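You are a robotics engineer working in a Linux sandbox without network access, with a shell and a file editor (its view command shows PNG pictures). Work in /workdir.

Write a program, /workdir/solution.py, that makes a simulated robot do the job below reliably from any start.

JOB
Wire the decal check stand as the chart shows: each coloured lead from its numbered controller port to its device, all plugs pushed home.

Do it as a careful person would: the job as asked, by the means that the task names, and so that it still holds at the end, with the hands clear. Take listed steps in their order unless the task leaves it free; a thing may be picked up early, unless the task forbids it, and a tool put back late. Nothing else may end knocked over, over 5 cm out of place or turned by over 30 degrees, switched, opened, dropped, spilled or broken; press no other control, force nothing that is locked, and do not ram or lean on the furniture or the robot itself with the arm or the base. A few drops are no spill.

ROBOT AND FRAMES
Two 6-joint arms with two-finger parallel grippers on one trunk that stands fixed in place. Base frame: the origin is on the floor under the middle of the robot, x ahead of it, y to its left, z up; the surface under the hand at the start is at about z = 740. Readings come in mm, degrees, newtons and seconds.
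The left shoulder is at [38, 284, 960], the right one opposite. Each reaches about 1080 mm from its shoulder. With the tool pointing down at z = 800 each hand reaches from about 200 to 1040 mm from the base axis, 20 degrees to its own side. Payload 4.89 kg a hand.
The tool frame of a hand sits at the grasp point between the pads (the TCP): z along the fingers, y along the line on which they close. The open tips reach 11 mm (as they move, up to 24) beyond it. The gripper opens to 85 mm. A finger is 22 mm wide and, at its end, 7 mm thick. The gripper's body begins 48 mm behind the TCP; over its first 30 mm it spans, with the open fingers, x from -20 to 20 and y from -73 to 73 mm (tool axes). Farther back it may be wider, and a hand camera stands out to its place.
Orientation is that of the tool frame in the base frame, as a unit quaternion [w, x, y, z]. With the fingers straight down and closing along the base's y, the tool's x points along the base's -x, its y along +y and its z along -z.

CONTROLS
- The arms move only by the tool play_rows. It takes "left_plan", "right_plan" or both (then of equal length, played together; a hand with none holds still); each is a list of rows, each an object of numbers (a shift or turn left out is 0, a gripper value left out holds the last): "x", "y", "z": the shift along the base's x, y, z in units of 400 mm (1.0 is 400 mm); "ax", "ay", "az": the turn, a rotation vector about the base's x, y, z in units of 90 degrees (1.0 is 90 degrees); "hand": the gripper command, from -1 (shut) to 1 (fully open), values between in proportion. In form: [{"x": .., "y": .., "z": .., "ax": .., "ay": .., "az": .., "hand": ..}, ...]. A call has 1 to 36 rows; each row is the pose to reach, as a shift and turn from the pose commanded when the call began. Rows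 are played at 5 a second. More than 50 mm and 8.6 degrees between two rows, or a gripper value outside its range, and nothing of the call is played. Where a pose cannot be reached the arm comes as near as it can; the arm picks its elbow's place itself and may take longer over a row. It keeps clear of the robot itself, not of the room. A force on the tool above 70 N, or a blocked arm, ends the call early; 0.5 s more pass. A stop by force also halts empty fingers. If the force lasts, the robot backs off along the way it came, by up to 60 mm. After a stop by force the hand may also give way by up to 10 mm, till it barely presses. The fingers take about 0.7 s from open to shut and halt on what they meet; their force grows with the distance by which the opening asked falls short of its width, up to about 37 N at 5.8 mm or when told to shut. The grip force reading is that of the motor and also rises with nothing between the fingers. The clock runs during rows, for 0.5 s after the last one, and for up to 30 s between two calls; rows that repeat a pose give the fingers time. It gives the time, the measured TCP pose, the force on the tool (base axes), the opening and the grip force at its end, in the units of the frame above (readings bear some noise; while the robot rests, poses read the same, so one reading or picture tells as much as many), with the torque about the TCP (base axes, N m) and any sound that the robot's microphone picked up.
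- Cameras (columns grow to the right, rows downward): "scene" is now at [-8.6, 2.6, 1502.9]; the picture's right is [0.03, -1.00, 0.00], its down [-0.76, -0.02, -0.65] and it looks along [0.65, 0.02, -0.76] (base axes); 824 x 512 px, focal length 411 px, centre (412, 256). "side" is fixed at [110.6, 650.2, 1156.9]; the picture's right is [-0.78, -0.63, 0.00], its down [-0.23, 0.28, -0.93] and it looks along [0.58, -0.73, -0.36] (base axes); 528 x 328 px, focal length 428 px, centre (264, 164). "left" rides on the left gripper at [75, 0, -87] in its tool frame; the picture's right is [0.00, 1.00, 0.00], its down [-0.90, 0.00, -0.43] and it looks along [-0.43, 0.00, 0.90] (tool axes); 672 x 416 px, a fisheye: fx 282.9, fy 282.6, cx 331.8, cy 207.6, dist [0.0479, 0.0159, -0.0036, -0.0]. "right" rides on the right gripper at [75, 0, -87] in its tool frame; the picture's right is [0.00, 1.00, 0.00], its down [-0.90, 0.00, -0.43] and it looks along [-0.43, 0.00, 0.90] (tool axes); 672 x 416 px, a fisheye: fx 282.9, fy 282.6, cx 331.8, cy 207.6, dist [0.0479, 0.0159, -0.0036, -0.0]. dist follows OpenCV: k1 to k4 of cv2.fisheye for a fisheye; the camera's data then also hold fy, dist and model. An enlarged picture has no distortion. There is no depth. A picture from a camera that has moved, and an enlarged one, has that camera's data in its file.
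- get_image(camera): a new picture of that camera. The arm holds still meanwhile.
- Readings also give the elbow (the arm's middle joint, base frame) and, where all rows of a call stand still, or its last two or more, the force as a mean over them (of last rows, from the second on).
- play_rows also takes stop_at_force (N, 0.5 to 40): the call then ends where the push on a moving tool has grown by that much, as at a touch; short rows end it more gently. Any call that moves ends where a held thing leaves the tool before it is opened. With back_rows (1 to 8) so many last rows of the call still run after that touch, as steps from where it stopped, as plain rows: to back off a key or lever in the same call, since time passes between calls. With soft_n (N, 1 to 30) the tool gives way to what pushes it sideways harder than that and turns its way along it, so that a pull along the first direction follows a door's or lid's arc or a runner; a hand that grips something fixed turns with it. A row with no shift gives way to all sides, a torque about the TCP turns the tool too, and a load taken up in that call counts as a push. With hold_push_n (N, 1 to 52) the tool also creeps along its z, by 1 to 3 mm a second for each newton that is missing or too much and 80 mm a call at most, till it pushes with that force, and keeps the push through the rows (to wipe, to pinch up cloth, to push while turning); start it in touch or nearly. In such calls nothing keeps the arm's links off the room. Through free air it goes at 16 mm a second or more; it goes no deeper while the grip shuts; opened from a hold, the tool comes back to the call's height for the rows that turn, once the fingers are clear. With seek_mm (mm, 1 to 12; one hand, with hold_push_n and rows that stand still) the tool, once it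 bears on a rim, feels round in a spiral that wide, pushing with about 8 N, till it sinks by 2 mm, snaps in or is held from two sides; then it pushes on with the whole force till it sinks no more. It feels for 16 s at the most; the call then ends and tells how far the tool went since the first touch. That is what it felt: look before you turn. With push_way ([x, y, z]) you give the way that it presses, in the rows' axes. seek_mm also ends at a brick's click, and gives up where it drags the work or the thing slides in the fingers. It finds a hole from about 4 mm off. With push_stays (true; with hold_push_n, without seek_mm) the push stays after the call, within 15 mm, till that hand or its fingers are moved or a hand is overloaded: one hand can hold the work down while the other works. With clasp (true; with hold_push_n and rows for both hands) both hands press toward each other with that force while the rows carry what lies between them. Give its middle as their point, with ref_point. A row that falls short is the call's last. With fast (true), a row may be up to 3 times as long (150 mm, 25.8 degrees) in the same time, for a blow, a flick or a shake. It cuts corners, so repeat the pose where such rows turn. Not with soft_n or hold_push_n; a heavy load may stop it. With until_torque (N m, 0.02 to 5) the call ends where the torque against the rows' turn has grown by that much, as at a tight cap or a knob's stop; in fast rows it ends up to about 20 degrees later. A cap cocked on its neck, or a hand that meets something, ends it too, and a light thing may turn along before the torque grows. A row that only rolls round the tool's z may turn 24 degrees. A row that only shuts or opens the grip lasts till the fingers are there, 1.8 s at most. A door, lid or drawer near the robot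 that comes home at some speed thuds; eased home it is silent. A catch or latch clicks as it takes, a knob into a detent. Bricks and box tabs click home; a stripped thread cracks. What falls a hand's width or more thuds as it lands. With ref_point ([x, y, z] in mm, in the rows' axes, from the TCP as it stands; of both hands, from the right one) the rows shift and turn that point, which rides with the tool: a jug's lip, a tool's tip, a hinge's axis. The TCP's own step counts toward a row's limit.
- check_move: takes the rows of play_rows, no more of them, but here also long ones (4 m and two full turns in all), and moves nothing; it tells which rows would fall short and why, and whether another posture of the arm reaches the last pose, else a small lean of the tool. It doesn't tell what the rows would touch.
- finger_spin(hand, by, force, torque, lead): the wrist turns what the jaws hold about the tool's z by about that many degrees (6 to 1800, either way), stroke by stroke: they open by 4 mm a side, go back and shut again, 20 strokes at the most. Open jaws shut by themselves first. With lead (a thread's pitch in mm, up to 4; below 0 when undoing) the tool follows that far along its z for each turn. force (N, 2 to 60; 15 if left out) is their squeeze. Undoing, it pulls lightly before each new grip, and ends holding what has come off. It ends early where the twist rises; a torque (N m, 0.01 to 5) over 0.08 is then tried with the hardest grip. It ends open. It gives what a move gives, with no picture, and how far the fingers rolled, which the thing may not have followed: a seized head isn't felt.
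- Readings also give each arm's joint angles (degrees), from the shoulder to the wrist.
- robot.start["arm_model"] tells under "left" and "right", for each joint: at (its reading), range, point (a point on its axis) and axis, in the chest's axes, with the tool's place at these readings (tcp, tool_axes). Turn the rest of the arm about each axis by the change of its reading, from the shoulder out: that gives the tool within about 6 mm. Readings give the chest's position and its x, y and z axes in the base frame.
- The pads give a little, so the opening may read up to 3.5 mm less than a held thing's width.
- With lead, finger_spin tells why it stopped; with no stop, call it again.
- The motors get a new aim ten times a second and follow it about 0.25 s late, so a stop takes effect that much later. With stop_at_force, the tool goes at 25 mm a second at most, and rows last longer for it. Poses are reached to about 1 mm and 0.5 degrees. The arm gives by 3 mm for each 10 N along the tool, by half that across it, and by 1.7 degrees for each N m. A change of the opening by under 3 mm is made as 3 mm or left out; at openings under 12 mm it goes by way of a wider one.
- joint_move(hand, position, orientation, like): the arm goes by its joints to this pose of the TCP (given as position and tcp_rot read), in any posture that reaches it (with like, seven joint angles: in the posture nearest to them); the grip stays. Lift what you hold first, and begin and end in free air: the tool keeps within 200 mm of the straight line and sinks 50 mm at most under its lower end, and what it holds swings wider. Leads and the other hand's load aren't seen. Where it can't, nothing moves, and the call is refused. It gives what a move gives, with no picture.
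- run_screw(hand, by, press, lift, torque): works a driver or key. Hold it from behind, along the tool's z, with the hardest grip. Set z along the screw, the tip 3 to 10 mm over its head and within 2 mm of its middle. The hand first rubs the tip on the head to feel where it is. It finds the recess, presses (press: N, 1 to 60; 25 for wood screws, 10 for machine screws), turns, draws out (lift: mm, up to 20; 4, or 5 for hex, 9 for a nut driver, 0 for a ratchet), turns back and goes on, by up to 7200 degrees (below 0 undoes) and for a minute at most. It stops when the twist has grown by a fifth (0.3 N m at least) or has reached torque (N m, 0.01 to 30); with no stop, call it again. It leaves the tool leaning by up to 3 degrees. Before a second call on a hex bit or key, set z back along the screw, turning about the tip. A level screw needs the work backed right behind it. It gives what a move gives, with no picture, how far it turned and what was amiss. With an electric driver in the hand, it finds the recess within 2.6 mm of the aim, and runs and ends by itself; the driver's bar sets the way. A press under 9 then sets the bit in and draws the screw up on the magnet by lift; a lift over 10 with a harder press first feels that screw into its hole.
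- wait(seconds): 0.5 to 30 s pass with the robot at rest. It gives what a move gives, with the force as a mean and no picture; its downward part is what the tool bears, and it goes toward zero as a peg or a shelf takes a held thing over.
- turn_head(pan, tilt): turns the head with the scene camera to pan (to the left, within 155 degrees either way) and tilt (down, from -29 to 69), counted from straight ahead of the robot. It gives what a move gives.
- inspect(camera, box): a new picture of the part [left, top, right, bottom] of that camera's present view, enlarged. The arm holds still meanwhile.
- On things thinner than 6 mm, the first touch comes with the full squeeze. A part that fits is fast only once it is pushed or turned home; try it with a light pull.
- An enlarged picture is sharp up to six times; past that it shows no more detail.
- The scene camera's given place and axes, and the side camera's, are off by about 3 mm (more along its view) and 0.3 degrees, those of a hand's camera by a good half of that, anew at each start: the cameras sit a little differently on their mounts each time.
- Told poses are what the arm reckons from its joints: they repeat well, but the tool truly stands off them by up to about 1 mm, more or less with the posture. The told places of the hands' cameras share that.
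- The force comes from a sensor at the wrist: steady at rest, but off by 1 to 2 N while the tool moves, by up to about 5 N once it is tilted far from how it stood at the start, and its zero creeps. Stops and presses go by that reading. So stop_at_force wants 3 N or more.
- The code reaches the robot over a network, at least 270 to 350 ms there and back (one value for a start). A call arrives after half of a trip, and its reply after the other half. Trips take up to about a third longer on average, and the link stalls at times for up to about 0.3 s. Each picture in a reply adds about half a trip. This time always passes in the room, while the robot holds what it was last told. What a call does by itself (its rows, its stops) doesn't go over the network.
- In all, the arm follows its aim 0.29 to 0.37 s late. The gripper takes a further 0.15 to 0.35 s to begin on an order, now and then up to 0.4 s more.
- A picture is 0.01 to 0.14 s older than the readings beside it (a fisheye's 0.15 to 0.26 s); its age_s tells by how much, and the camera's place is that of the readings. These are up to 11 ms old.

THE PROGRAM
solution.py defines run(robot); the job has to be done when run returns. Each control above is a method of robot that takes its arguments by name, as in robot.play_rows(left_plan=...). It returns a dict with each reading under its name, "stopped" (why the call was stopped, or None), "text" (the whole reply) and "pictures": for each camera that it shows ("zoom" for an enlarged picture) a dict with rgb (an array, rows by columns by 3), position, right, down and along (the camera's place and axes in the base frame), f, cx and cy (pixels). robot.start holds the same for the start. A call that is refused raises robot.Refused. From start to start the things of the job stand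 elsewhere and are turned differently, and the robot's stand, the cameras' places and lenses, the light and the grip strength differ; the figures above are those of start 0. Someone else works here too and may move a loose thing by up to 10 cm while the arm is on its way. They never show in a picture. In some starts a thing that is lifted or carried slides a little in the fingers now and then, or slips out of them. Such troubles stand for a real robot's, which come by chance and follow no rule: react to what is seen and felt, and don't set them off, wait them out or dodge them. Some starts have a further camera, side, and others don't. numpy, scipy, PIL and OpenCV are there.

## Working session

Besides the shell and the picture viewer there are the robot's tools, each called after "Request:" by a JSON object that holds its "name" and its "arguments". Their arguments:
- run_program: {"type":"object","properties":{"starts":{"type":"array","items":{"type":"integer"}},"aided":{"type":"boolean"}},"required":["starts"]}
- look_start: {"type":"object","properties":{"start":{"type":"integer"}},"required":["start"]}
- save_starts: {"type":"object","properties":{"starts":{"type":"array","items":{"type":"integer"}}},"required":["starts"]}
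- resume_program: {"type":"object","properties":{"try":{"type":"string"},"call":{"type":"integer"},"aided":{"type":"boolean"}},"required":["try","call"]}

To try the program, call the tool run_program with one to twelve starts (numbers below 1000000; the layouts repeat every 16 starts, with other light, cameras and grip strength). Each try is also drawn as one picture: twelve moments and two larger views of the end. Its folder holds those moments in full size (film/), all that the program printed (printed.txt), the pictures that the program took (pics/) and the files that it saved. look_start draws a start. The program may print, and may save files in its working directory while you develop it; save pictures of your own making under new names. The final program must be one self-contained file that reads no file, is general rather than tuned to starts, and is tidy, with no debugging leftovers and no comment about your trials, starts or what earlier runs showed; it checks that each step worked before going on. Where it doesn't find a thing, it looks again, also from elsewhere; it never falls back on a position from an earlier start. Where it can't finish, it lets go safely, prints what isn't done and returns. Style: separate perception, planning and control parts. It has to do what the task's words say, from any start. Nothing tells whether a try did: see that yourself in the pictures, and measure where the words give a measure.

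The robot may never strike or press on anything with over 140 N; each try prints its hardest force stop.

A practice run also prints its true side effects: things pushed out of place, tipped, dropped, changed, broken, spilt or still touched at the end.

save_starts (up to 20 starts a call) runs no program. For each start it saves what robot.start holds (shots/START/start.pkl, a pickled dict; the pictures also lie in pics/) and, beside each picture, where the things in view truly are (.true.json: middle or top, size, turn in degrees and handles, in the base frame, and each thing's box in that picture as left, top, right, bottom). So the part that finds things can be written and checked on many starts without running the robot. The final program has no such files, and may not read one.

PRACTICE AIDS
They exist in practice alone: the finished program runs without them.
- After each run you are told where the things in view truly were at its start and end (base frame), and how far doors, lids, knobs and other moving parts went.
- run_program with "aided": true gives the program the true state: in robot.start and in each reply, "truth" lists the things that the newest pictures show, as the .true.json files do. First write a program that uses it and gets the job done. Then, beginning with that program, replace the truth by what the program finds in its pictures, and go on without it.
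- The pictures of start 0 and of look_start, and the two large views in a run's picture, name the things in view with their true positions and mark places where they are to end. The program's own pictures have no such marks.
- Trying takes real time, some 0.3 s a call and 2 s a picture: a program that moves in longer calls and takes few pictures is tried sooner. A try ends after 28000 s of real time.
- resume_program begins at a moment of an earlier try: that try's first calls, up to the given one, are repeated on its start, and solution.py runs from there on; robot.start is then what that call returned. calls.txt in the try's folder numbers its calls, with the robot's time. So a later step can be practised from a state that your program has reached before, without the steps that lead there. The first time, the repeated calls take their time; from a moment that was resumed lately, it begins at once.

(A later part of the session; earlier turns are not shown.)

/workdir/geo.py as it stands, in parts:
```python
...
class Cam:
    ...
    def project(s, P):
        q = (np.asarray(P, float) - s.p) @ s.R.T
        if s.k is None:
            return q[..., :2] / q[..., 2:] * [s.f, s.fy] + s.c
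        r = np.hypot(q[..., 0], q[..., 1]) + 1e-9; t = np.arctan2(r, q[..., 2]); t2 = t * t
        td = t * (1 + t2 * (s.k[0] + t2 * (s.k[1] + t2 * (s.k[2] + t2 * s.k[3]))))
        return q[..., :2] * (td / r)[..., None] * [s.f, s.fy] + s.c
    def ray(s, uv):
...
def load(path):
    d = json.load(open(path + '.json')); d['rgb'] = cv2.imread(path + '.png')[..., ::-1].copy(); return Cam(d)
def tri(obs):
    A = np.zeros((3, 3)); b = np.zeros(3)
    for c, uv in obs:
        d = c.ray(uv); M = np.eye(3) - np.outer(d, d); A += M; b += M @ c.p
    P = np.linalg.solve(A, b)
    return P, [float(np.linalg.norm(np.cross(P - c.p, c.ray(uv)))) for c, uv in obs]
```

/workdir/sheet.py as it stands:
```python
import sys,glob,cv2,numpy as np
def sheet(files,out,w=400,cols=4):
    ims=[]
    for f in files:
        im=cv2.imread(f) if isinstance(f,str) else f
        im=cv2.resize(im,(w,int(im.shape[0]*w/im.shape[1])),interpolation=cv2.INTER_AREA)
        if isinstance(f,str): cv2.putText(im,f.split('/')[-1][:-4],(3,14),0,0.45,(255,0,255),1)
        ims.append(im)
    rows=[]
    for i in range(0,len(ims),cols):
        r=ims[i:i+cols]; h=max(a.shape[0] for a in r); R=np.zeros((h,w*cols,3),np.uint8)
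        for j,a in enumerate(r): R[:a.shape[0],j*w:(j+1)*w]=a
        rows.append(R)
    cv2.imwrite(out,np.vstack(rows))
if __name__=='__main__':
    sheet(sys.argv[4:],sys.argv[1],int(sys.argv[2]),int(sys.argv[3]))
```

View /workdir/v/a.png

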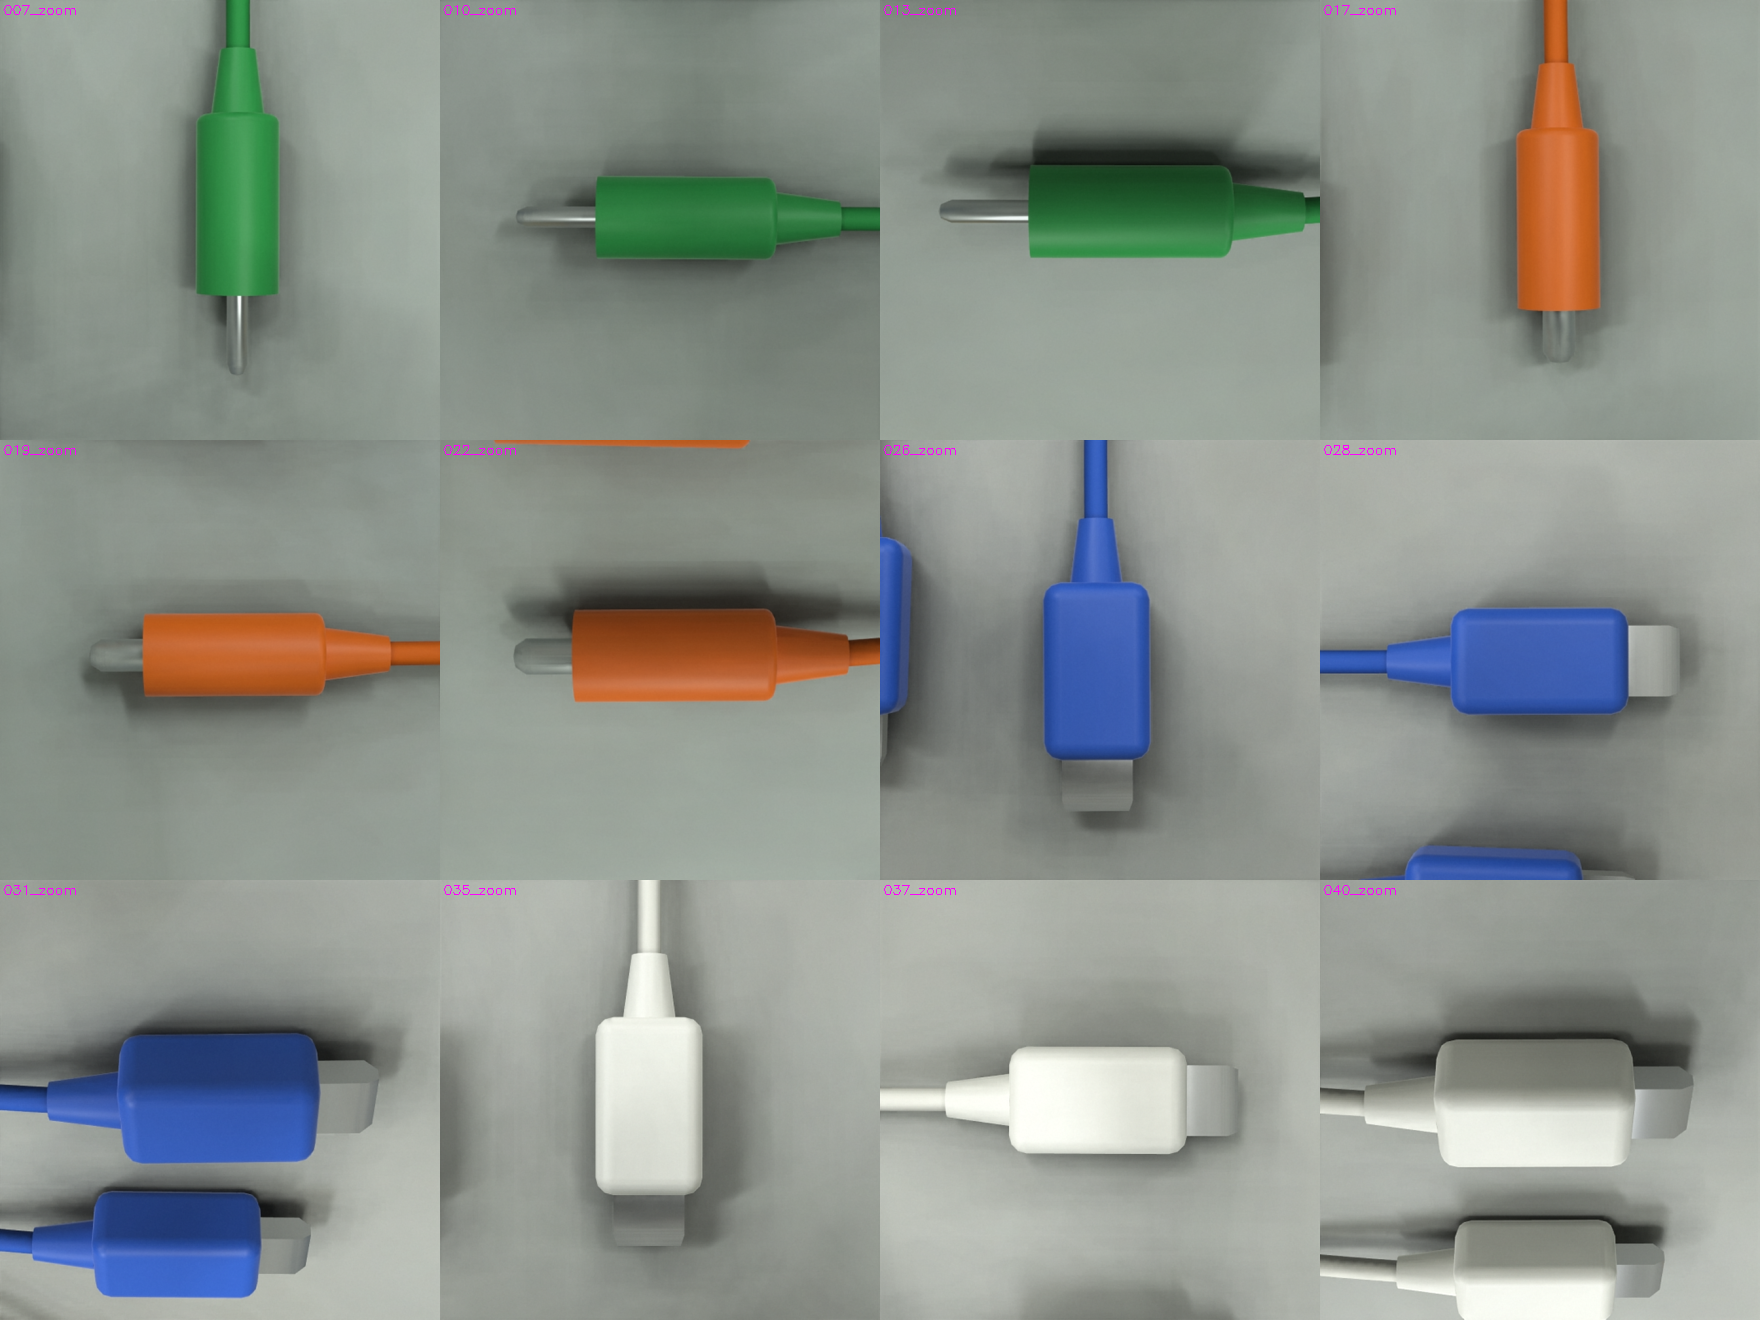

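View /workdir/v/b.png

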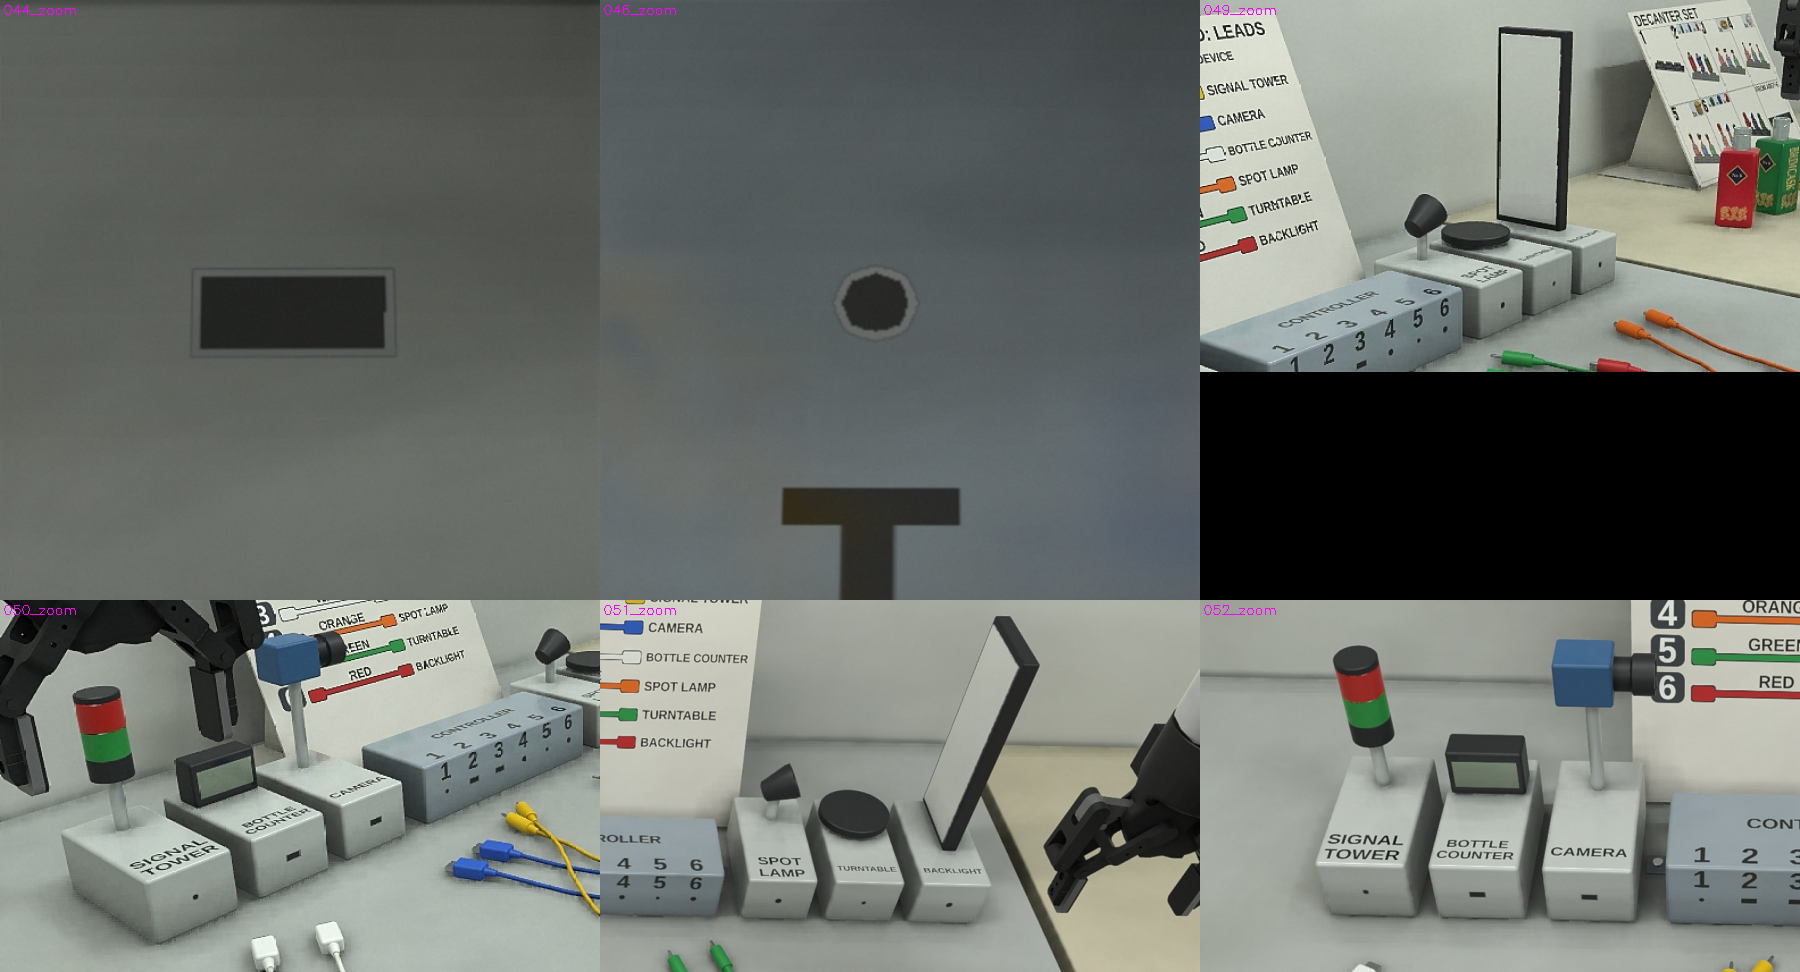

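```bash
cd /workdir; python3 -c "
from geo import *
np.set_printoptions(precision=2,suppress=True)
P='runs/004_start0/pics/'
def prof(n,yaw,c,col):
    cam=load(P+n); a=np.array([np.cos(np.radians(yaw)),np.sin(np.radians(yaw)),0]); b=np.array([-a[1],a[0],0])
    s=np.arange(-35,35,0.05); t=np.arange(-14,14,0.05)
    G=np.array(c)+s[:,None,None]*a+t[None,:,None]*b
    uv=cam.project(G).astype(np.float32); im=cv2.remap(cam.rgb,uv[...,0],uv[...,1],cv2.INTER_LINEAR).astype(float)
    sat=(im.max(2)-im.min(2)); m=sat>0.5*np.percentile(sat[sat>40],30)+5
    w=m.sum(1)*0.05
    print(n,cam.f,[(round(float(s[i]),1),round(float(w[i]),2)) for i in range(40,1100,10) if abs(w[i]-w[i-10])>0.12 or i%100==0])
prof('007_zoom',20,(700,-150,747),0);prof('017_zoom',-15,(672,-339,747),0);prof('026_zoom',20,(672,107,747),0)
sd=load(P+'049_zoom'); sc=load(P+'051_zoom'); print(sd.rgb.shape,sc.rgb.shape)
k=sd.rgb.shape[1]/600; k2=sc.rgb.shape[1]/600
print('panel top front',tri([(sd,(360*k,32*k)),(sc,(422*k2,66*k2))]))
print('panel bottom front',tri([(sd,(357*k,231*k)),(sc,(343*k2,249*k2))]))
print('port',tri([(sd,(400*k,265*k)),(sc,(349*k2,305*k2))]))
sd=load(P+'050_zoom'); sc=load(P+'052_zoom')
print('tower top',tri([(sd,(96*k,93*k)),(sc,(156*k2,58*k2))]),'port',tri([(sd,(195*k,297*k)),(sc,(166*k2,292*k2))]))
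print('cam',tri([(sd,(288*k,58*k)),(sc,(383*k2,73*k2))]))
print('box corner',tri([(sd,(152*k,290*k)),(sc,(117*k2,276*k2))]))
for n,pt in [('044_zoom',125),('046_zoom',30)]:
    c=load(P+n); g=c.rgb.mean(2); m=g<55; m[430:]=0; m[:250]=0
    v,u=np.nonzero(m); d=c.ray(np.c_[u,v]); Q=c.p+d*((784.5-c.p[0])/d[:,0])[:,None]; print(Q.min(0),Q.max(0),Q.max(0)-Q.min(0))
"

```

```text
007_zoom 1688.1 [(-30.0, 3.85), (-29.0, 4.15), (-28.5, 5.9), (-28.0, 6.05), (-27.0, 6.35), (-26.0, 6.6), (-25.5, 6.75), (-25.0, 6.8), (-24.5, 7.0), (-23.5, 7.25), (-23.0, 7.4), (-22.5, 7.55), (-21.5, 7.8), (-21.0, 7.95), (-20.5, 8.1), (-20.0, 8.2), (-19.5, 8.35), (-18.0, 8.75), (-17.5, 11.7), (-17.0, 13.1), (-16.5, 13.7), (-16.0, 13.95), (-15.0, 13.95), (-10.0, 13.95), (-5.0, 13.95), (-0.0, 13.95), (5.0, 13.95), (10.0, 13.85), (13.0, 13.25), (13.5, 0.0), (15.0, 0.0)]
017_zoom 1688.1 [(-30.0, 3.9), (-26.5, 4.55), (-26.0, 5.95), (-25.0, 6.2), (-24.5, 6.35), (-24.0, 6.5), (-23.5, 6.65), (-22.5, 6.95), (-21.0, 7.3), (-20.5, 7.45), (-20.0, 7.55), (-19.5, 7.7), (-19.0, 7.85), (-18.5, 8.0), (-17.5, 8.3), (-16.5, 8.55), (-15.5, 8.85), (-15.0, 12.0), (-14.5, 13.35), (-14.0, 13.8), (-13.5, 13.95), (-10.0, 13.95), (-5.0, 13.95), (-0.0, 13.95), (5.0, 13.95), (10.0, 13.9), (15.0, 13.95), (15.5, 12.95), (16.0, 0.0)]
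026_zoom 1688.1 [(-30.0, 3.85), (-25.0, 3.8), (-24.0, 5.8), (-23.5, 6.0), (-23.0, 6.15), (-22.0, 6.4), (-21.0, 6.65), (-20.5, 6.8), (-20.0, 6.9), (-19.5, 7.05), (-19.0, 7.2), (-18.0, 7.5), (-16.5, 7.9), (-15.5, 8.15), (-15.0, 8.25), (-14.5, 8.45), (-13.5, 8.8), (-13.0, 14.6), (-12.5, 16.1), (-12.0, 17.05), (-11.5, 17.55), (-11.0, 17.8), (-10.5, 18.05), (-10.0, 18.15), (-5.0, 18.2), (-0.0, 18.15), (5.0, 18.2), (10.0, 18.15), (14.5, 17.95), (15.0, 17.6), (15.5, 17.3), (16.0, 16.45), (16.5, 15.3), (17.0, 0.0)]
(328, 528, 3) (512, 824, 3)
panel top front (array([ 837.37, -440.58, 1030.49]), [2.0265147316304395, 2.0265147316307273])
panel bottom front (array([ 836.4 , -442.08,  806.15]), [1.3087315839825617, 1.3087315839825227])
port (array([ 777.15, -443.98,  775.63]), [2.043716274614102, 2.043716274614189])
tower top (array([894.56, 316.61, 925.71]), [0.41622598586630194, 0.4162259858661359]) port (array([784.42, 317.05, 771.66]), [0.9091227815815867, 0.9091227815818423])
cam (array([889.94, 132.75, 918.33]), [0.7853888404308076, 0.7853888404307199])
box corner (array([779.01, 352.38, 794.61]), [0.1097262343441017, 0.10972623434394248])
[784.5  118.42 767.29] [784.5  131.74 772.94] [ 0.   13.32  5.65]
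[784.5   27.61 768.11] [784.5   32.14 772.59] [0.   4.53 4.48]
```

```bash
cd /workdir; cat > base.py <<'EOF'
import numpy as np, cv2
from scipy.spatial.transform import Rotation as Rot

def quat_rot(q):
    return Rot.from_quat([q[1], q[2], q[3], q[0]])

DOWN = Rot.from_quat([0, 1, 0, 0])

def tool_rot(yaw=0, pitch=0):
    """pitch>0: fingers point forward-down"""
    return Rot.from_euler('z', yaw, degrees=True) * Rot.from_euler('y', -pitch, degrees=True) * DOWN

class Arms:
    def __init__(s, robot):
        s.r = robot; s.last = robot.start; s.cmd = {h: s.pose(h) for h in ('left','right')}
    def pose(s, h):
        return np.array(s.last[h + '_position'], float), quat_rot(s.last[h + '_tcp_rot'])
    def move(s, h, p, R=None, hand=None, step=40, astep=8, hold=1, **kw):
        while True:
            p0, R0 = s.cmd[h]
            R1 = R0 if R is None else R
            d = np.array(p, float) - p0
            rv = (R1 * R0.inv()).as_rotvec(degrees=True)
            n = int(max(1, np.ceil(np.linalg.norm(d) / step), np.ceil(np.linalg.norm(rv) / astep)))
            rows = []; m=min(n,33)
            for i in range(1, m + 1):
                a = d * i / n / 400; b = rv * i / n / 90
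                row = dict(x=a[0], y=a[1], z=a[2], ax=b[0], ay=b[1], az=b[2])
                if hand is not None: row['hand'] = hand
                rows.append({k: float(v) for k, v in row.items()})
            rows+=[rows[-1]]*hold
            s.last = s.r.play_rows(**{h + '_plan': rows}, **kw)
            s.cmd[h] = s.pose(h) if s.last['stopped'] else (p0+d*m/n, Rot.from_rotvec(rv*m/n,degrees=True)*R0)
            if n <= 33 or s.last['stopped']: return s.last
def show(tag, r, h):
    extra=[l[:24]+'..'+l[-45:] if len(l)>70 else l for l in r['text'].split('\n') if not l.startswith(('left','right','chest','head','time'))]
    print(tag, r['time'], r[h+'_position'], r[h+'_contact_force'], r[h+'_torque'], r[h+'_gripper_width'], r[h+'_grasp_force'], extra)
def truth(r,name):
    return [(t['centre'],t['yaw'],t['tilt']) for t in r['truth'] if t['name']==name]
EOF
cat > ex.py <<'EOF'
def run(robot):
    A = Arms(robot); P=10
    A.move('left', [450, 450, 1000]);A.move('right', [450, -480, 1000])
    for h,name,c,yaw,port,nose,offs in [('right','green',(700,-150),20,(784.7,-130,770.2),14,[(2,0),(0,2.5),(-2.5,-1.5)]),('left','blue',(672,107),20,(784.7,125,770.2),9,[(2,0),(0,2),(-1.5,-2.5)]),('right','orange',(672,-339),-15,(784.7,-265,770.2),9,[(-2,0),(0,-2.5),(2.5,1.5)])]:
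        R=tool_rot(yaw,P); a=np.array([np.cos(np.radians(yaw)),np.sin(np.radians(yaw)),0])
        g=np.array([c[0],c[1],747.])-a*((nose-11)/2+3)
        off=R.apply([0,0,19.5])
        A.move(h,g-off+[0,0,120],R,hand=28/42.5-1)
        r=A.move(h,g-off+[0,0,30],R);print(g-off);show('above',r,h)
        show('w',robot.wait(seconds=0.5),h);show('w',robot.wait(seconds=1),h)
        r=A.move(h,g-off+[0,0,0],R,step=4,stop_at_force=4); show('down',r,h)
        r=A.move(h,A.cmd[h][0],R,hand=-1,hold=3); show('grip',r,h)
        p=np.array(r[h+'_position'])
        inhand=R.inv().apply(g+a*(18+nose)-p); print('tip in hand',inhand)
        A.move(h,p+[0,0,35],R)
        R=tool_rot(0,P); tgt=np.array(port)-R.apply(inhand)
        r=A.move(h,tgt+[-25,0,10],R,step=20)
        r=A.move(h,tgt+[-6,0,0],R,step=10);show('pre',r,h); print('tgt',tgt)
        r=robot.inspect(camera=h,box=[270,200,395,325]); print(truth(r,name+' plug')[0])
        for dy,dz in offs:
            o=np.array([0,dy,dz])
            A.move(h,tgt+o+[-6,0,0],R,step=10);A.move(h,tgt+o+[-1,0,0],R,step=10)
            r=A.last=robot.play_rows(**{h+'_plan':[{}]*5},hold_push_n=15,seek_mm=4,push_way=[1,0,0]);show(f'seek{dy,dz}',r,h);A.cmd[h]=A.pose(h)
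            r=robot.inspect(camera=h,box=[270,200,395,325]); print(truth(r,name+' plug')[0])
            p=A.cmd[h][0]
            for k in (2,4,7,10,14):
                r=A.move(h,p+[-k,0,0],R,hold=2); show(f'  pull{k}',r,h)
            r=A.move(h,tgt+[-8,0,0],R,step=3)
            r=robot.inspect(camera=h,box=[270,200,395,325]); print(truth(r,name+' plug')[0])
        A.move(h,tgt+[-1,0,0],R)
        for k in range(1,nose+7,1 if nose<10 else 2):
            r=A.move(h,tgt+[k,0,0],R,hold=2); show(f'  push{k}',r,h)
            if 'snap' in r['text']: break
        r=robot.inspect(camera=h,box=[270,200,395,325]); print(truth(r,name+' plug')[0])
        A.move(h,A.cmd[h][0],R,hand=24/42.5-1,hold=3)
        A.move(h,A.cmd[h][0]+[-15,0,50],R)
        A.move(h,[500,400 if h=='left' else -400,950],R)
EOF
cat base.py ex.py > solution.py
```

```text
(no output)
```

Request:
{"name": "run_program", "arguments": {"starts": [0], "aided": true}}

```text
start 0: the program ran to its end; ended at 311 s after 176 calls; force stops 0; side effects: none; picture: runs/005_start0/film.png
truly, at the start (base frame, mm): yellow lead middle [592.0, 38.0, 747.0]; yellow plug middle [706.0, 6.0, 748.0], turned 84.0 degrees; yellow plug middle [718.0, -19.0, 747.0], turned 62.0 degrees; white lead middle [573.0, 343.0, 743.0]; white plug middle [699.0, 309.0, 747.0], turned -116.0 degrees; white plug middle [677.0, 264.0, 747.0], turned -116.0 degrees; blue lead middle [554.0, 45.0, 743.0]; blue plug middle [672.0, 107.0, 747.0], turned -70.0 degrees; blue plug middle [679.0, 65.0, 747.0], turned -72.0 degrees; orange lead middle [546.0, -325.0, 744.0]; orange plug middle [672.0, -339.0, 747.0], turned -105.0 degrees; orange plug middle [665.0, -388.0, 747.0], turned -107.0 degrees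; green lead middle [584.0, -217.0, 743.0]; green plug middle [700.0, -150.0, 747.0], turned -70.0 degrees; green plug middle [716.0, -197.0, 747.0], turned -71.0 degrees; red lead middle [499.0, -252.0, 744.0]
truly, at the end (base frame, mm): yellow lead middle [605.0, 61.0, 745.0]; yellow plug middle [706.0, 3.0, 747.0], turned 76.0 degrees; yellow plug middle [717.0, -19.0, 747.0], turned 60.0 degrees; white lead middle [573.0, 343.0, 743.0]; white plug middle [699.0, 309.0, 747.0], turned -116.0 degrees; white plug middle [677.0, 264.0, 747.0], turned -116.0 degrees; blue lead middle [619.0, 109.0, 749.0]; blue plug middle [769.0, 125.0, 770.0], turned -90.0 degrees; blue plug middle [717.0, 49.0, 747.0], turned -93.0 degrees; orange lead middle [616.0, -288.0, 748.0]; orange plug middle [769.0, -265.0, 770.0], turned -90.0 degrees; orange plug middle [690.0, -404.0, 747.0], turned -122.0 degrees; green lead middle [631.0, -173.0, 748.0]; green plug middle [771.0, -130.0, 770.0], turned -90.0 degrees; green plug middle [746.0, -198.0, 747.0], turned -75.0 degrees; red lead middle [513.0, -244.0, 744.0]
 0.2] [-0.04, 0.06, -0.01] 14.1 37.0 ['the right tool went since the first touch: [6.0, 0.0, 2.6]', 'stopped in row 5 (right ..s; the commanded pose is now the measured one']
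([765.0, -265.0, 770.0], -90.0, 89)
  pull2 258.4 [759.8, -265.1, 788.0] [-0.4, -0.2, -4.0] [-0.11, 0.1, -0.05] 14.1 36.9 []
  pull4 259.9 [758.2, -265.2, 787.8] [2.4, 0.8, -3.5] [-0.08, 0.1, -0.02] 14.1 37.0 []
  pull7 261.5 [754.8, -265.0, 788.7] [0.1, 0.1, -2.7] [0.0, 0.1, 0.0] 14.1 36.8 []
  pull10 263.1 [751.8, -265.3, 789.1] [0.3, 0.6, -0.5] [-0.07, 0.01, -0.02] 14.1 36.9 []
  pull14 264.6 [747.7, -264.3, 789.1] [0.4, 0.5, -0.9] [-0.06, 0.02, -0.01] 14.1 37.1 []
([752.0, -264.0, 770.0], -90.0, 91)
seek(2.5, 1.5) 274.7 [765.5, -264.6, 790.1] [-2.1, 0.1, -0.5] [-0.09, -0.07, -0.03] 14.1 36.8 ['the right tool went since the first touch: [10.4, -2.6, -0.2]', 'heard: snap', 'stopped in row 5 (right ..s; the commanded pose is now the measured one']
([769.0, -265.0, 771.0], -90.0, 87)
  pull2 276.7 [764.4, -264.9, 788.2] [3.6, 0.7, -3.7] [-0.07, 0.08, -0.01] 14.1 36.6 []
  pull4 278.2 [764.3, -264.8, 788.1] [6.1, -1.0, -3.5] [-0.09, -0.04, -0.06] 14.1 36.9 []
  pull7 279.7 [761.7, -264.9, 788.3] [7.8, -0.7, -4.2] [-0.08, -0.06, -0.05] 14.1 37.0 []
  pull10 281.3 [755.7, -264.8, 788.5] [-1.1, -1.9, -2.1] [-0.09, 0.13, -0.08] 14.1 37.0 ['heard: pop']
  pull14 282.8 [752.2, -264.5, 790.3] [0.6, 0.2, -1.0] [-0.03, 0.05, -0.01] 14.1 37.1 []
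([752.0, -265.0, 770.0], -90.0, 91)
  push1 287.7 [756.0, -265.0, 788.4] [-1.9, -1.0, -1.4] [-0.1, 0.07, -0.05] 14.1 36.8 []
  push2 289.3 [756.4, -265.1, 788.3] [-2.8, 0.0, -0.4] [-0.11, 0.03, -0.04] 14.1 36.8 []
  push3 290.8 [757.2, -265.0, 788.3] [-4.9, -0.4, -0.6] [-0.07, 0.02, -0.04] 14.1 36.9 []
  push4 292.4 [757.8, -264.9, 788.5] [-6.2, -0.5, -0.1] [-0.08, 0.04, -0.05] 14.1 36.8 []
  push5 293.9 [757.9, -264.9, 788.5] [-7.9, -0.6, 0.2] [-0.09, -0.01, -0.05] 14.1 37.0 []
  push6 295.5 [758.9, -265.0, 788.3] [-8.0, -0.7, 0.6] [-0.1, 0.02, -0.05] 14.1 36.8 []
  push7 297.0 [759.4, -265.0, 788.4] [-9.5, -1.1, 0.9] [-0.06, 0.08, -0.04] 14.1 36.9 []
  push8 298.6 [759.9, -265.0, 788.5] [-11.4, -1.2, 1.9] [-0.07, 0.16, -0.06] 14.1 36.5 []
  push9 300.1 [760.2, -265.0, 788.5] [-12.8, -1.2, 1.9] [-0.09, 0.09, -0.06] 14.1 36.7 []
  push10 301.6 [760.7, -264.8, 788.6] [-14.3, -1.3, 2.5] [-0.1, 0.22, -0.06] 14.1 36.9 []
  push11 303.2 [764.2, -265.1, 788.5] [-7.9, -0.3, 0.4] [-0.19, 0.08, -0.06] 14.1 36.5 ['heard: snap']
([769.0, -265.0, 770.0], -90.0, 91)
```

```bash
cd /workdir; cut -c1-250 runs/005_start0/printed.txt
```

```text
[ 692.58945294 -152.69721855  766.20375118]
above 10.3 [692.1, -152.7, 796.1] [0.3, 0.2, 0.7] [-0.03, 0.05, 0.0] 27.8 0.0 []
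w 11.6 [692.2, -152.8, 796.2] [0.4, -0.1, 0.2] [0.02, 0.05, 0.02] 27.8 0.1 []
w 13.4 [692.2, -152.8, 796.2] [0.3, 0.5, 0.0] [-0.06, 0.04, -0.01] 27.8 0.0 []
down 16.2 [693.2, -152.4, 765.9] [-0.1, 0.8, 0.0] [-0.11, -0.03, -0.02] 27.8 0.0 []
grip 18.3 [693.1, -152.4, 765.9] [0.1, 0.6, 0.1] [-0.06, 0.02, 0.0] 14.1 36.7 []
tip in hand [-30.99401485  -0.1046767   24.65664402]
pre 23.1 [743.8, -129.8, 788.6] [-0.4, -0.1, -0.3] [0.01, -0.05, 0.01] 14.1 37.1 []
tgt [ 749.89527257 -129.8953233   789.1       ]
([751.0, -130.0, 770.0], -90.0, 90)
seek(2, 0) 31.2 [761.2, -129.7, 789.9] [-1.9, -0.1, -1.2] [-0.15, -0.03, -0.04] 14.1 36.9 ['the right tool went since the first touch: [10.6, -2.1, 1.4]', 'stopped in row 5 (right ..s; the commanded pose is now the measured one']
([767.0, -130.0, 771.0], -91.0, 88)
  pull2 33.3 [759.3, -130.0, 789.2] [-1.0, -0.6, -3.8] [-0.07, 0.1, -0.03] 14.1 36.7 []
  pull4 34.9 [758.1, -129.9, 789.2] [2.8, 0.5, -3.7] [-0.05, 0.15, 0.0] 14.1 37.0 []
  pull7 36.5 [753.9, -130.0, 789.1] [-1.8, 0.3, -2.8] [-0.12, 0.1, -0.04] 14.1 37.1 []
  pull10 38.0 [751.7, -130.1, 790.1] [0.2, 0.9, -2.4] [-0.13, 0.16, -0.04] 14.1 37.0 []
  pull14 39.6 [747.6, -129.5, 790.0] [0.0, 0.6, -0.3] [-0.08, -0.01, -0.03] 14.1 37.1 []
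([749.0, -130.0, 770.0], -90.0, 90)
seek(0, 2.5) 49.8 [760.5, -129.8, 790.7] [-0.6, 0.1, -1.3] [-0.1, -0.11, -0.03] 14.1 36.4 ['the right tool went since the first touch: [9.9, -0.5, -1.1]', 'stopped in row 5 (right ..s; the commanded pose is now the measured one']
([766.0, -130.0, 771.0], -90.0, 87)
  pull2 51.8 [758.9, -130.4, 789.2] [-0.3, -0.2, -4.8] [-0.11, 0.09, -0.04] 14.1 36.6 []
  pull4 53.4 [757.4, -130.1, 789.2] [2.5, 0.7, -3.3] [-0.09, 0.04, -0.02] 14.1 36.8 []
  pull7 54.9 [753.2, -130.3, 789.6] [-3.4, 0.2, -3.3] [-0.03, 0.15, -0.01] 14.1 36.5 []
  pull10 56.5 [751.2, -130.2, 790.4] [0.5, 0.4, -1.1] [-0.04, 0.08, -0.01] 14.1 36.7 []
  pull14 58.0 [747.0, -129.6, 790.4] [-0.3, 0.0, -0.2] [0.01, -0.05, 0.0] 14.1 36.6 []
([749.0, -130.0, 770.0], -90.0, 90)
seek(-2.5, -1.5) 68.8 [760.5, -130.2, 790.1] [-1.9, 0.5, -0.7] [-0.08, -0.07, -0.02] 14.1 36.6 ['the right tool went since the first touch: [9.8, 2.1, 2.9]', 'stopped in row 5 (right ..s; the commanded pose is now the measured one']
([767.0, -130.0, 771.0], -90.0, 88)
  pull2 70.8 [759.3, -129.8, 789.1] [-0.1, 1.3, -3.2] [-0.1, -0.02, 0.0] 14.1 36.7 []
  pull4 72.3 [757.4, -130.0, 789.0] [2.2, 1.6, -3.2] [-0.12, 0.03, 0.0] 14.1 36.9 []
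  pull7 73.9 [753.5, -130.0, 789.2] [-1.0, 1.4, -3.2] [-0.1, 0.21, 0.0] 14.1 37.0 []
  pull10 75.4 [750.9, -130.1, 790.4] [0.8, 0.6, -1.0] [-0.09, 0.1, -0.02] 14.1 36.9 []
  pull14 77.0 [747.0, -130.4, 790.3] [0.3, 1.1, -0.7] [-0.15, 0.04, -0.04] 14.1 36.8 []
([750.0, -130.0, 770.0], -90.0, 90)
  push1 81.8 [751.1, -130.2, 788.9] [-0.3, 0.6, -0.6] [-0.1, -0.05, -0.02] 14.1 36.8 []
  push3 83.4 [753.0, -130.3, 789.0] [-1.4, 1.2, -0.6] [-0.11, -0.01, -0.01] 14.1 37.3 []
  push5 84.9 [754.0, -130.0, 788.9] [-4.2, 0.6, 0.0] [-0.12, -0.1, -0.02] 14.1 37.3 []
  push7 86.5 [755.2, -130.0, 789.0] [-6.1, 0.4, 0.9] [-0.13, 0.0, -0.03] 14.1 36.2 []
  push9 88.0 [758.2, -129.8, 789.1] [-3.9, 0.3, -0.1] [-0.11, 0.0, -0.03] 14.1 36.7 []
  push11 89.5 [758.7, -130.0, 789.1] [-8.1, -0.4, 0.6] [-0.1, 0.07, -0.04] 14.1 36.8 []
  push13 91.1 [759.8, -130.0, 789.1] [-11.4, -1.1, 0.5] [-0.09, 0.17, -0.06] 14.1 36.7 []
  push15 92.6 [760.6, -129.8, 789.3] [-14.7, -1.3, 1.3] [-0.13, 0.19, -0.08] 14.1 37.2 []
  push17 94.2 [764.7, -130.0, 789.0] [-9.2, -1.0, 0.6] [-0.08, 0.04, -0.05] 14.1 36.2 ['heard: snap']
([771.0, -130.0, 770.0], -90.0, 90)
[666.93868449 105.15783181 766.20375118]
above 106.8 [667.1, 105.2, 796.3] [0.8, 0.7, 0.1] [-0.09, 0.13, -0.01] 27.8 0.1 []
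w 108.1 [667.1, 105.2, 796.5] [0.9, 0.7, -0.1] [-0.08, 0.12, 0.0] 27.8 0.1 []
w 110.0 [667.1, 105.2, 796.5] [1.1, 0.7, 0.1] [-0.08, 0.15, 0.0] 27.8 0.1 []
down 112.7 [667.0, 105.1, 765.9] [0.9, 0.9, 0.2] [-0.13, 0.14, -0.02] 27.8 0.1 []
grip 115.0 [667.0, 105.1, 766.0] [1.1, 0.8, 0.6] [-0.11, 0.16, 0.01] 18.1 37.2 []
tip in hand [-26.58792711   0.07531526  23.98127454]
pre 120.1 [748.7, 125.0, 788.8] [0.2, 0.0, -0.4] [-0.01, 0.03, -0.01] 18.1 36.9 []
tgt [754.35169862 124.92468474 789.2       ]
([755.0, 125.0, 770.0], -90.0, 90)
seek(2, 0) 129.3 [760.5, 125.4, 790.8] [-0.3, 1.2, -0.7] [-0.07, 0.14, 0.0] 18.1 36.8 ['the left tool went since the first touch: [6.1, -1.3, 1.9]', 'stopped in row 5 (left h..s; the commanded pose is now the measured one']
([765.0, 125.0, 771.0], -90.0, 87)
  pull2 131.3 [758.3, 125.5, 789.3] [-0.5, 0.6, -3.7] [-0.06, 0.29, -0.02] 18.1 36.9 []
  pull4 132.8 [756.8, 125.6, 789.1] [3.7, 1.4, -3.3] [-0.15, 0.29, -0.01] 18.1 36.9 []
  pull7 134.4 [753.4, 125.1, 790.6] [1.1, 0.4, 0.0] [-0.05, 0.17, -0.02] 18.1 36.4 []
  pull10 135.9 [750.3, 125.3, 790.6] [1.2, 1.4, -0.6] [-0.19, 0.17, -0.03] 18.1 36.7 []
  pull14 137.5 [746.1, 125.1, 790.5] [1.4, 0.5, 0.1] [-0.06, 0.21, -0.01] 18.1 36.9 []
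([752.0, 125.0, 770.0], -90.0, 89)
seek(0, 2) 155.8 [761.0, 125.9, 792.0] [-1.3, 1.0, -0.1] [-0.04, 0.14, -0.01] 18.1 36.5 ['the left tool went since the first touch: [4.5, 1.0, 2.4]', 'stopped in row 5 (left h..s; the commanded pose is now the measured one']
([765.0, 126.0, 773.0], -91.0, 84)
  pull2 157.8 [758.6, 125.6, 789.8] [-0.5, -0.2, -6.4] [-0.15, 0.45, -0.05] 18.1 37.2 []
  pull4 159.4 [758.3, 125.8, 789.7] [2.5, -2.0, -6.9] [-0.19, 0.38, -0.11] 18.1 36.2 []
  pull7 160.9 [754.0, 125.9, 789.9] [1.0, 0.8, -5.3] [-0.12, 0.49, -0.01] 18.1 36.5 []
  pull10 162.5 [751.2, 125.7, 792.0] [1.9, 0.9, 0.4] [-0.11, 0.28, -0.02] 18.1 36.4 []
  pull14 164.0 [747.1, 125.6, 791.7] [1.8, 1.2, 0.0] [-0.14, 0.26, -0.03] 18.1 36.7 []
([752.0, 125.0, 770.0], -90.0, 89)
seek(-1.5, -2.5) 176.4 [760.7, 124.8, 791.8] [-0.3, 0.8, 0.4] [-0.08, 0.09, 0.0] 18.1 36.4 ['the left tool went since the first touch: [6.6, 1.3, 5.3]', 'stopped in row 5 (left h..s; the commanded pose is now the measured one']
([765.0, 125.0, 772.0], -90.0, 85)
  pull2 178.4 [758.7, 125.2, 789.7] [0.8, -0.1, -5.7] [-0.05, 0.4, -0.01] 18.1 36.4 []
  pull4 180.0 [757.9, 125.2, 789.6] [2.4, 0.6, -5.9] [-0.09, 0.36, -0.02] 18.1 36.7 []
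  pull7 181.5 [753.9, 124.9, 789.9] [-0.3, 0.1, -5.1] [-0.03, 0.37, -0.01] 18.1 36.3 []
  pull10 183.0 [751.1, 124.8, 791.3] [1.7, 1.0, 0.0] [-0.13, 0.23, -0.01] 18.1 36.7 []
  pull14 184.6 [747.3, 125.0, 791.1] [1.5, 0.8, 0.2] [-0.1, 0.2, -0.01] 18.1 36.9 []
([753.0, 125.0, 770.0], -90.0, 89)
  push1 189.3 [755.4, 125.2, 789.5] [-2.1, 0.5, 0.5] [-0.13, 0.1, -0.03] 18.1 37.0 []
  push2 190.8 [755.9, 125.1, 789.4] [-3.6, 0.8, 2.2] [-0.08, 0.12, -0.01] 18.1 36.3 []
  push3 192.4 [756.3, 124.9, 789.6] [-5.8, 1.1, 2.6] [-0.09, 0.17, 0.0] 18.1 36.6 []
  push4 193.9 [756.5, 124.9, 789.6] [-7.4, 1.5, 2.8] [-0.1, 0.17, 0.0] 18.1 36.9 []
  push5 195.6 [757.6, 125.0, 789.4] [-8.2, 1.4, 2.7] [-0.04, 0.07, 0.03] 18.1 36.6 []
  push6 197.1 [758.0, 125.0, 789.5] [-9.6, 1.7, 3.2] [-0.08, 0.18, 0.02] 18.1 36.9 []
  push7 198.7 [758.7, 125.1, 789.5] [-11.7, 2.0, 3.3] [-0.11, 0.21, 0.02] 18.1 36.8 []
  push8 200.2 [758.9, 125.1, 789.5] [-12.2, 2.0, 3.7] [-0.1, 0.27, 0.03] 18.1 36.8 []
  push9 201.8 [759.2, 125.0, 789.8] [-14.1, 2.3, 4.2] [-0.1, 0.3, 0.03] 18.1 36.9 []
  push10 203.3 [763.1, 125.0, 789.5] [-7.3, 0.9, 2.0] [-0.03, 0.21, 0.03] 18.1 36.6 ['heard: snap']
([769.0, 125.0, 770.0], -90.0, 89)
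[ 666.79738879 -337.60596453  766.20375118]
above 214.9 [666.9, -337.3, 796.3] [0.2, 0.7, -0.4] [-0.1, 0.02, -0.03] 28.5 0.0 []
w 216.2 [667.0, -337.3, 796.2] [0.4, 0.5, -0.5] [-0.09, 0.04, -0.02] 28.5 0.0 []
w 218.0 [667.0, -337.4, 796.2] [0.5, 0.5, -0.3] [-0.08, 0.06, -0.02] 28.5 0.0 []
down 220.8 [667.4, -337.4, 765.5] [0.3, 0.5, -0.2] [-0.06, 0.04, -0.01] 28.5 0.1 []
grip 223.1 [667.4, -337.3, 766.0] [0.7, 1.4, 1.0] [-0.06, 0.0, -0.04] 14.1 36.7 []
tip in hand [-26.12994207  -0.4515063   23.90051942]
pre 228.3 [748.8, -264.8, 788.9] [-0.3, 0.8, -1.2] [-0.12, -0.04, -0.03] 14.1 36.6 []
tgt [ 754.81674882 -264.5484937   789.2       ]
([754.0, -265.0, 770.0], -90.0, 91)
seek(-2, 0) 236.0 [765.3, -265.0, 790.4] [-1.7, 0.2, -0.6] [-0.02, -0.01, 0.0] 14.1 37.2 ['the right tool went since the first touch: [8.6, 0.2, 1.6]', 'heard: snap', 'stopped in row 5 (right ..s; the commanded pose is now the measured one']
([769.0, -265.0, 771.0], -90.0, 87)
  pull2 238.1 [764.1, -265.2, 788.9] [2.3, 0.8, -3.0] [-0.05, -0.09, -0.01] 14.1 36.2 []
  pull4 239.6 [764.1, -265.2, 788.8] [6.7, 1.7, -3.5] [-0.1, -0.08, 0.0] 14.1 37.0 []
  pull7 241.1 [760.6, -265.1, 788.7] [8.0, 2.1, -4.0] [-0.1, -0.06, 0.01] 14.1 36.8 []
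  pull10 242.7 [755.2, -265.0, 789.0] [0.3, 0.5, -3.3] [-0.01, 0.23, -0.01] 14.1 36.9 ['heard: pop']
  pull14 244.2 [751.5, -265.2, 790.0] [0.6, 0.7, -0.7] [-0.08, 0.06, -0.02] 14.1 36.8 []
([752.0, -264.0, 770.0], -90.0, 90)
seek(0, -2.5) 256.4 [761.5, -264.9, 789.4] [-0.6, 0.4, 0.2] [-0.04, 0.06, -0.01] 14.1 37.0 ['the right tool went since the first touch: [6.0, 0.0, 2.6]', 'stopped in row 5 (right ..s; the commanded pose is now the measured one']
([765.0, -265.0, 770.0], -90.0, 89)
  pull2 258.4 [759.8, -265.1, 788.0] [-0.4, -0.2, -4.0] [-0.11, 0.1, -0.05] 14.1 36.9 []
  pull4 259.9 [758.2, -265.2, 787.8] [2.4, 0.8, -3.5] [-0.08, 0.1, -0.02] 14.1 37.0 []
  pull7 261.5 [754.8, -265.0, 788.7] [0.1, 0.1, -2.7] [0.0, 0.1, 0.0] 14.1 36.8 []
  pull10 263.1 [751.8, -265.3, 789.1] [0.3, 0.6, -0.5] [-0.07, 0.01, -0.02] 14.1 36.9 []
  pull14 264.6 [747.7, -264.3, 789.1] [0.4, 0.5, -0.9] [-0.06, 0.02, -0.01] 14.1 37.1 []
([752.0, -264.0, 770.0], -90.0, 91)
seek(2.5, 1.5) 274.7 [765.5, -264.6, 790.1] [-2.1, 0.1, -0.5] [-0.09, -0.07, -0.03] 14.1 36.8 ['the right tool went since the first touch: [10.4, -2.6, -0.2]', 'heard: snap', 'stopped in row 5 (right ..s; the commanded pose is now the measured one']
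([769.0, -265.0, 771.0], -90.0, 87)
  pull2 276.7 [764.4, -264.9, 788.2] [3.6, 0.7, -3.7] [-0.07, 0.08, -0.01] 14.1 36.6 []
  pull4 278.2 [764.3, -264.8, 788.1] [6.1, -1.0, -3.5] [-0.09, -0.04, -0.06] 14.1 36.9 []
  pull7 279.7 [761.7, -264.9, 788.3] [7.8, -0.7, -4.2] [-0.08, -0.06, -0.05] 14.1 37.0 []
  pull10 281.3 [755.7, -264.8, 788.5] [-1.1, -1.9, -2.1] [-0.09, 0.13, -0.08] 14.1 37.0 ['heard: pop']
  pull14 282.8 [752.2, -264.5, 790.3] [0.6, 0.2, -1.0] [-0.03, 0.05, -0.01] 14.1 37.1 []
([752.0, -265.0, 770.0], -90.0, 91)
  push1 287.7 [756.0, -265.0, 788.4] [-1.9, -1.0, -1.4] [-0.1, 0.07, -0.05] 14.1 36.8 []
  push2 289.3 [756.4, -265.1, 788.3] [-2.8, 0.0, -0.4] [-0.11, 0.03, -0.04] 14.1 36.8 []
  push3 290.8 [757.2, -265.0, 788.3] [-4.9, -0.4, -0.6] [-0.07, 0.02, -0.04] 14.1 36.9 []
  push4 292.4 [757.8, -264.9, 788.5] [-6.2, -0.5, -0.1] [-0.08, 0.04, -0.05] 14.1 36.8 []
  push5 293.9 [757.9, -264.9, 788.5] [-7.9, -0.6, 0.2] [-0.09, -0.01, -0.05] 14.1 37.0 []
  push6 295.5 [758.9, -265.0, 788.3] [-8.0, -0.7, 0.6] [-0.1, 0.02, -0.05] 14.1 36.8 []
  push7 297.0 [759.4, -265.0, 788.4] [-9.5, -1.1, 0.9] [-0.06, 0.08, -0.04] 14.1 36.9 []
  push8 298.6 [759.9, -265.0, 788.5] [-11.4, -1.2, 1.9] [-0.07, 0.16, -0.06] 14.1 36.5 []
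  push9 300.1 [760.2, -265.0, 788.5] [-12.8, -1.2, 1.9] [-0.09, 0.09, -0.06] 14.1 36.7 []
  push10 301.6 [760.7, -264.8, 788.6] [-14.3, -1.3, 2.5] [-0.1, 0.22, -0.06] 14.1 36.9 []
  push11 303.2 [764.2, -265.1, 788.5] [-7.9, -0.3, 0.4] [-0.19, 0.08, -0.06] 14.1 36.5 ['heard: snap']
([769.0, -265.0, 770.0], -90.0, 91)
```

```bash
cd /workdir; python3 - <<'EOF'
import cv2,numpy as np
from sheet import sheet
sheet([cv2.imread(f'shots/{s}/pics/000_left.png')[40:330] for s in range(16)],'v/a.png',480,4)
sheet([cv2.imread(f'shots/{s}/pics/000_right.png')[40:330] for s in range(16)],'v/b.png',480,4)
EOF
```

```text
(no output)
```

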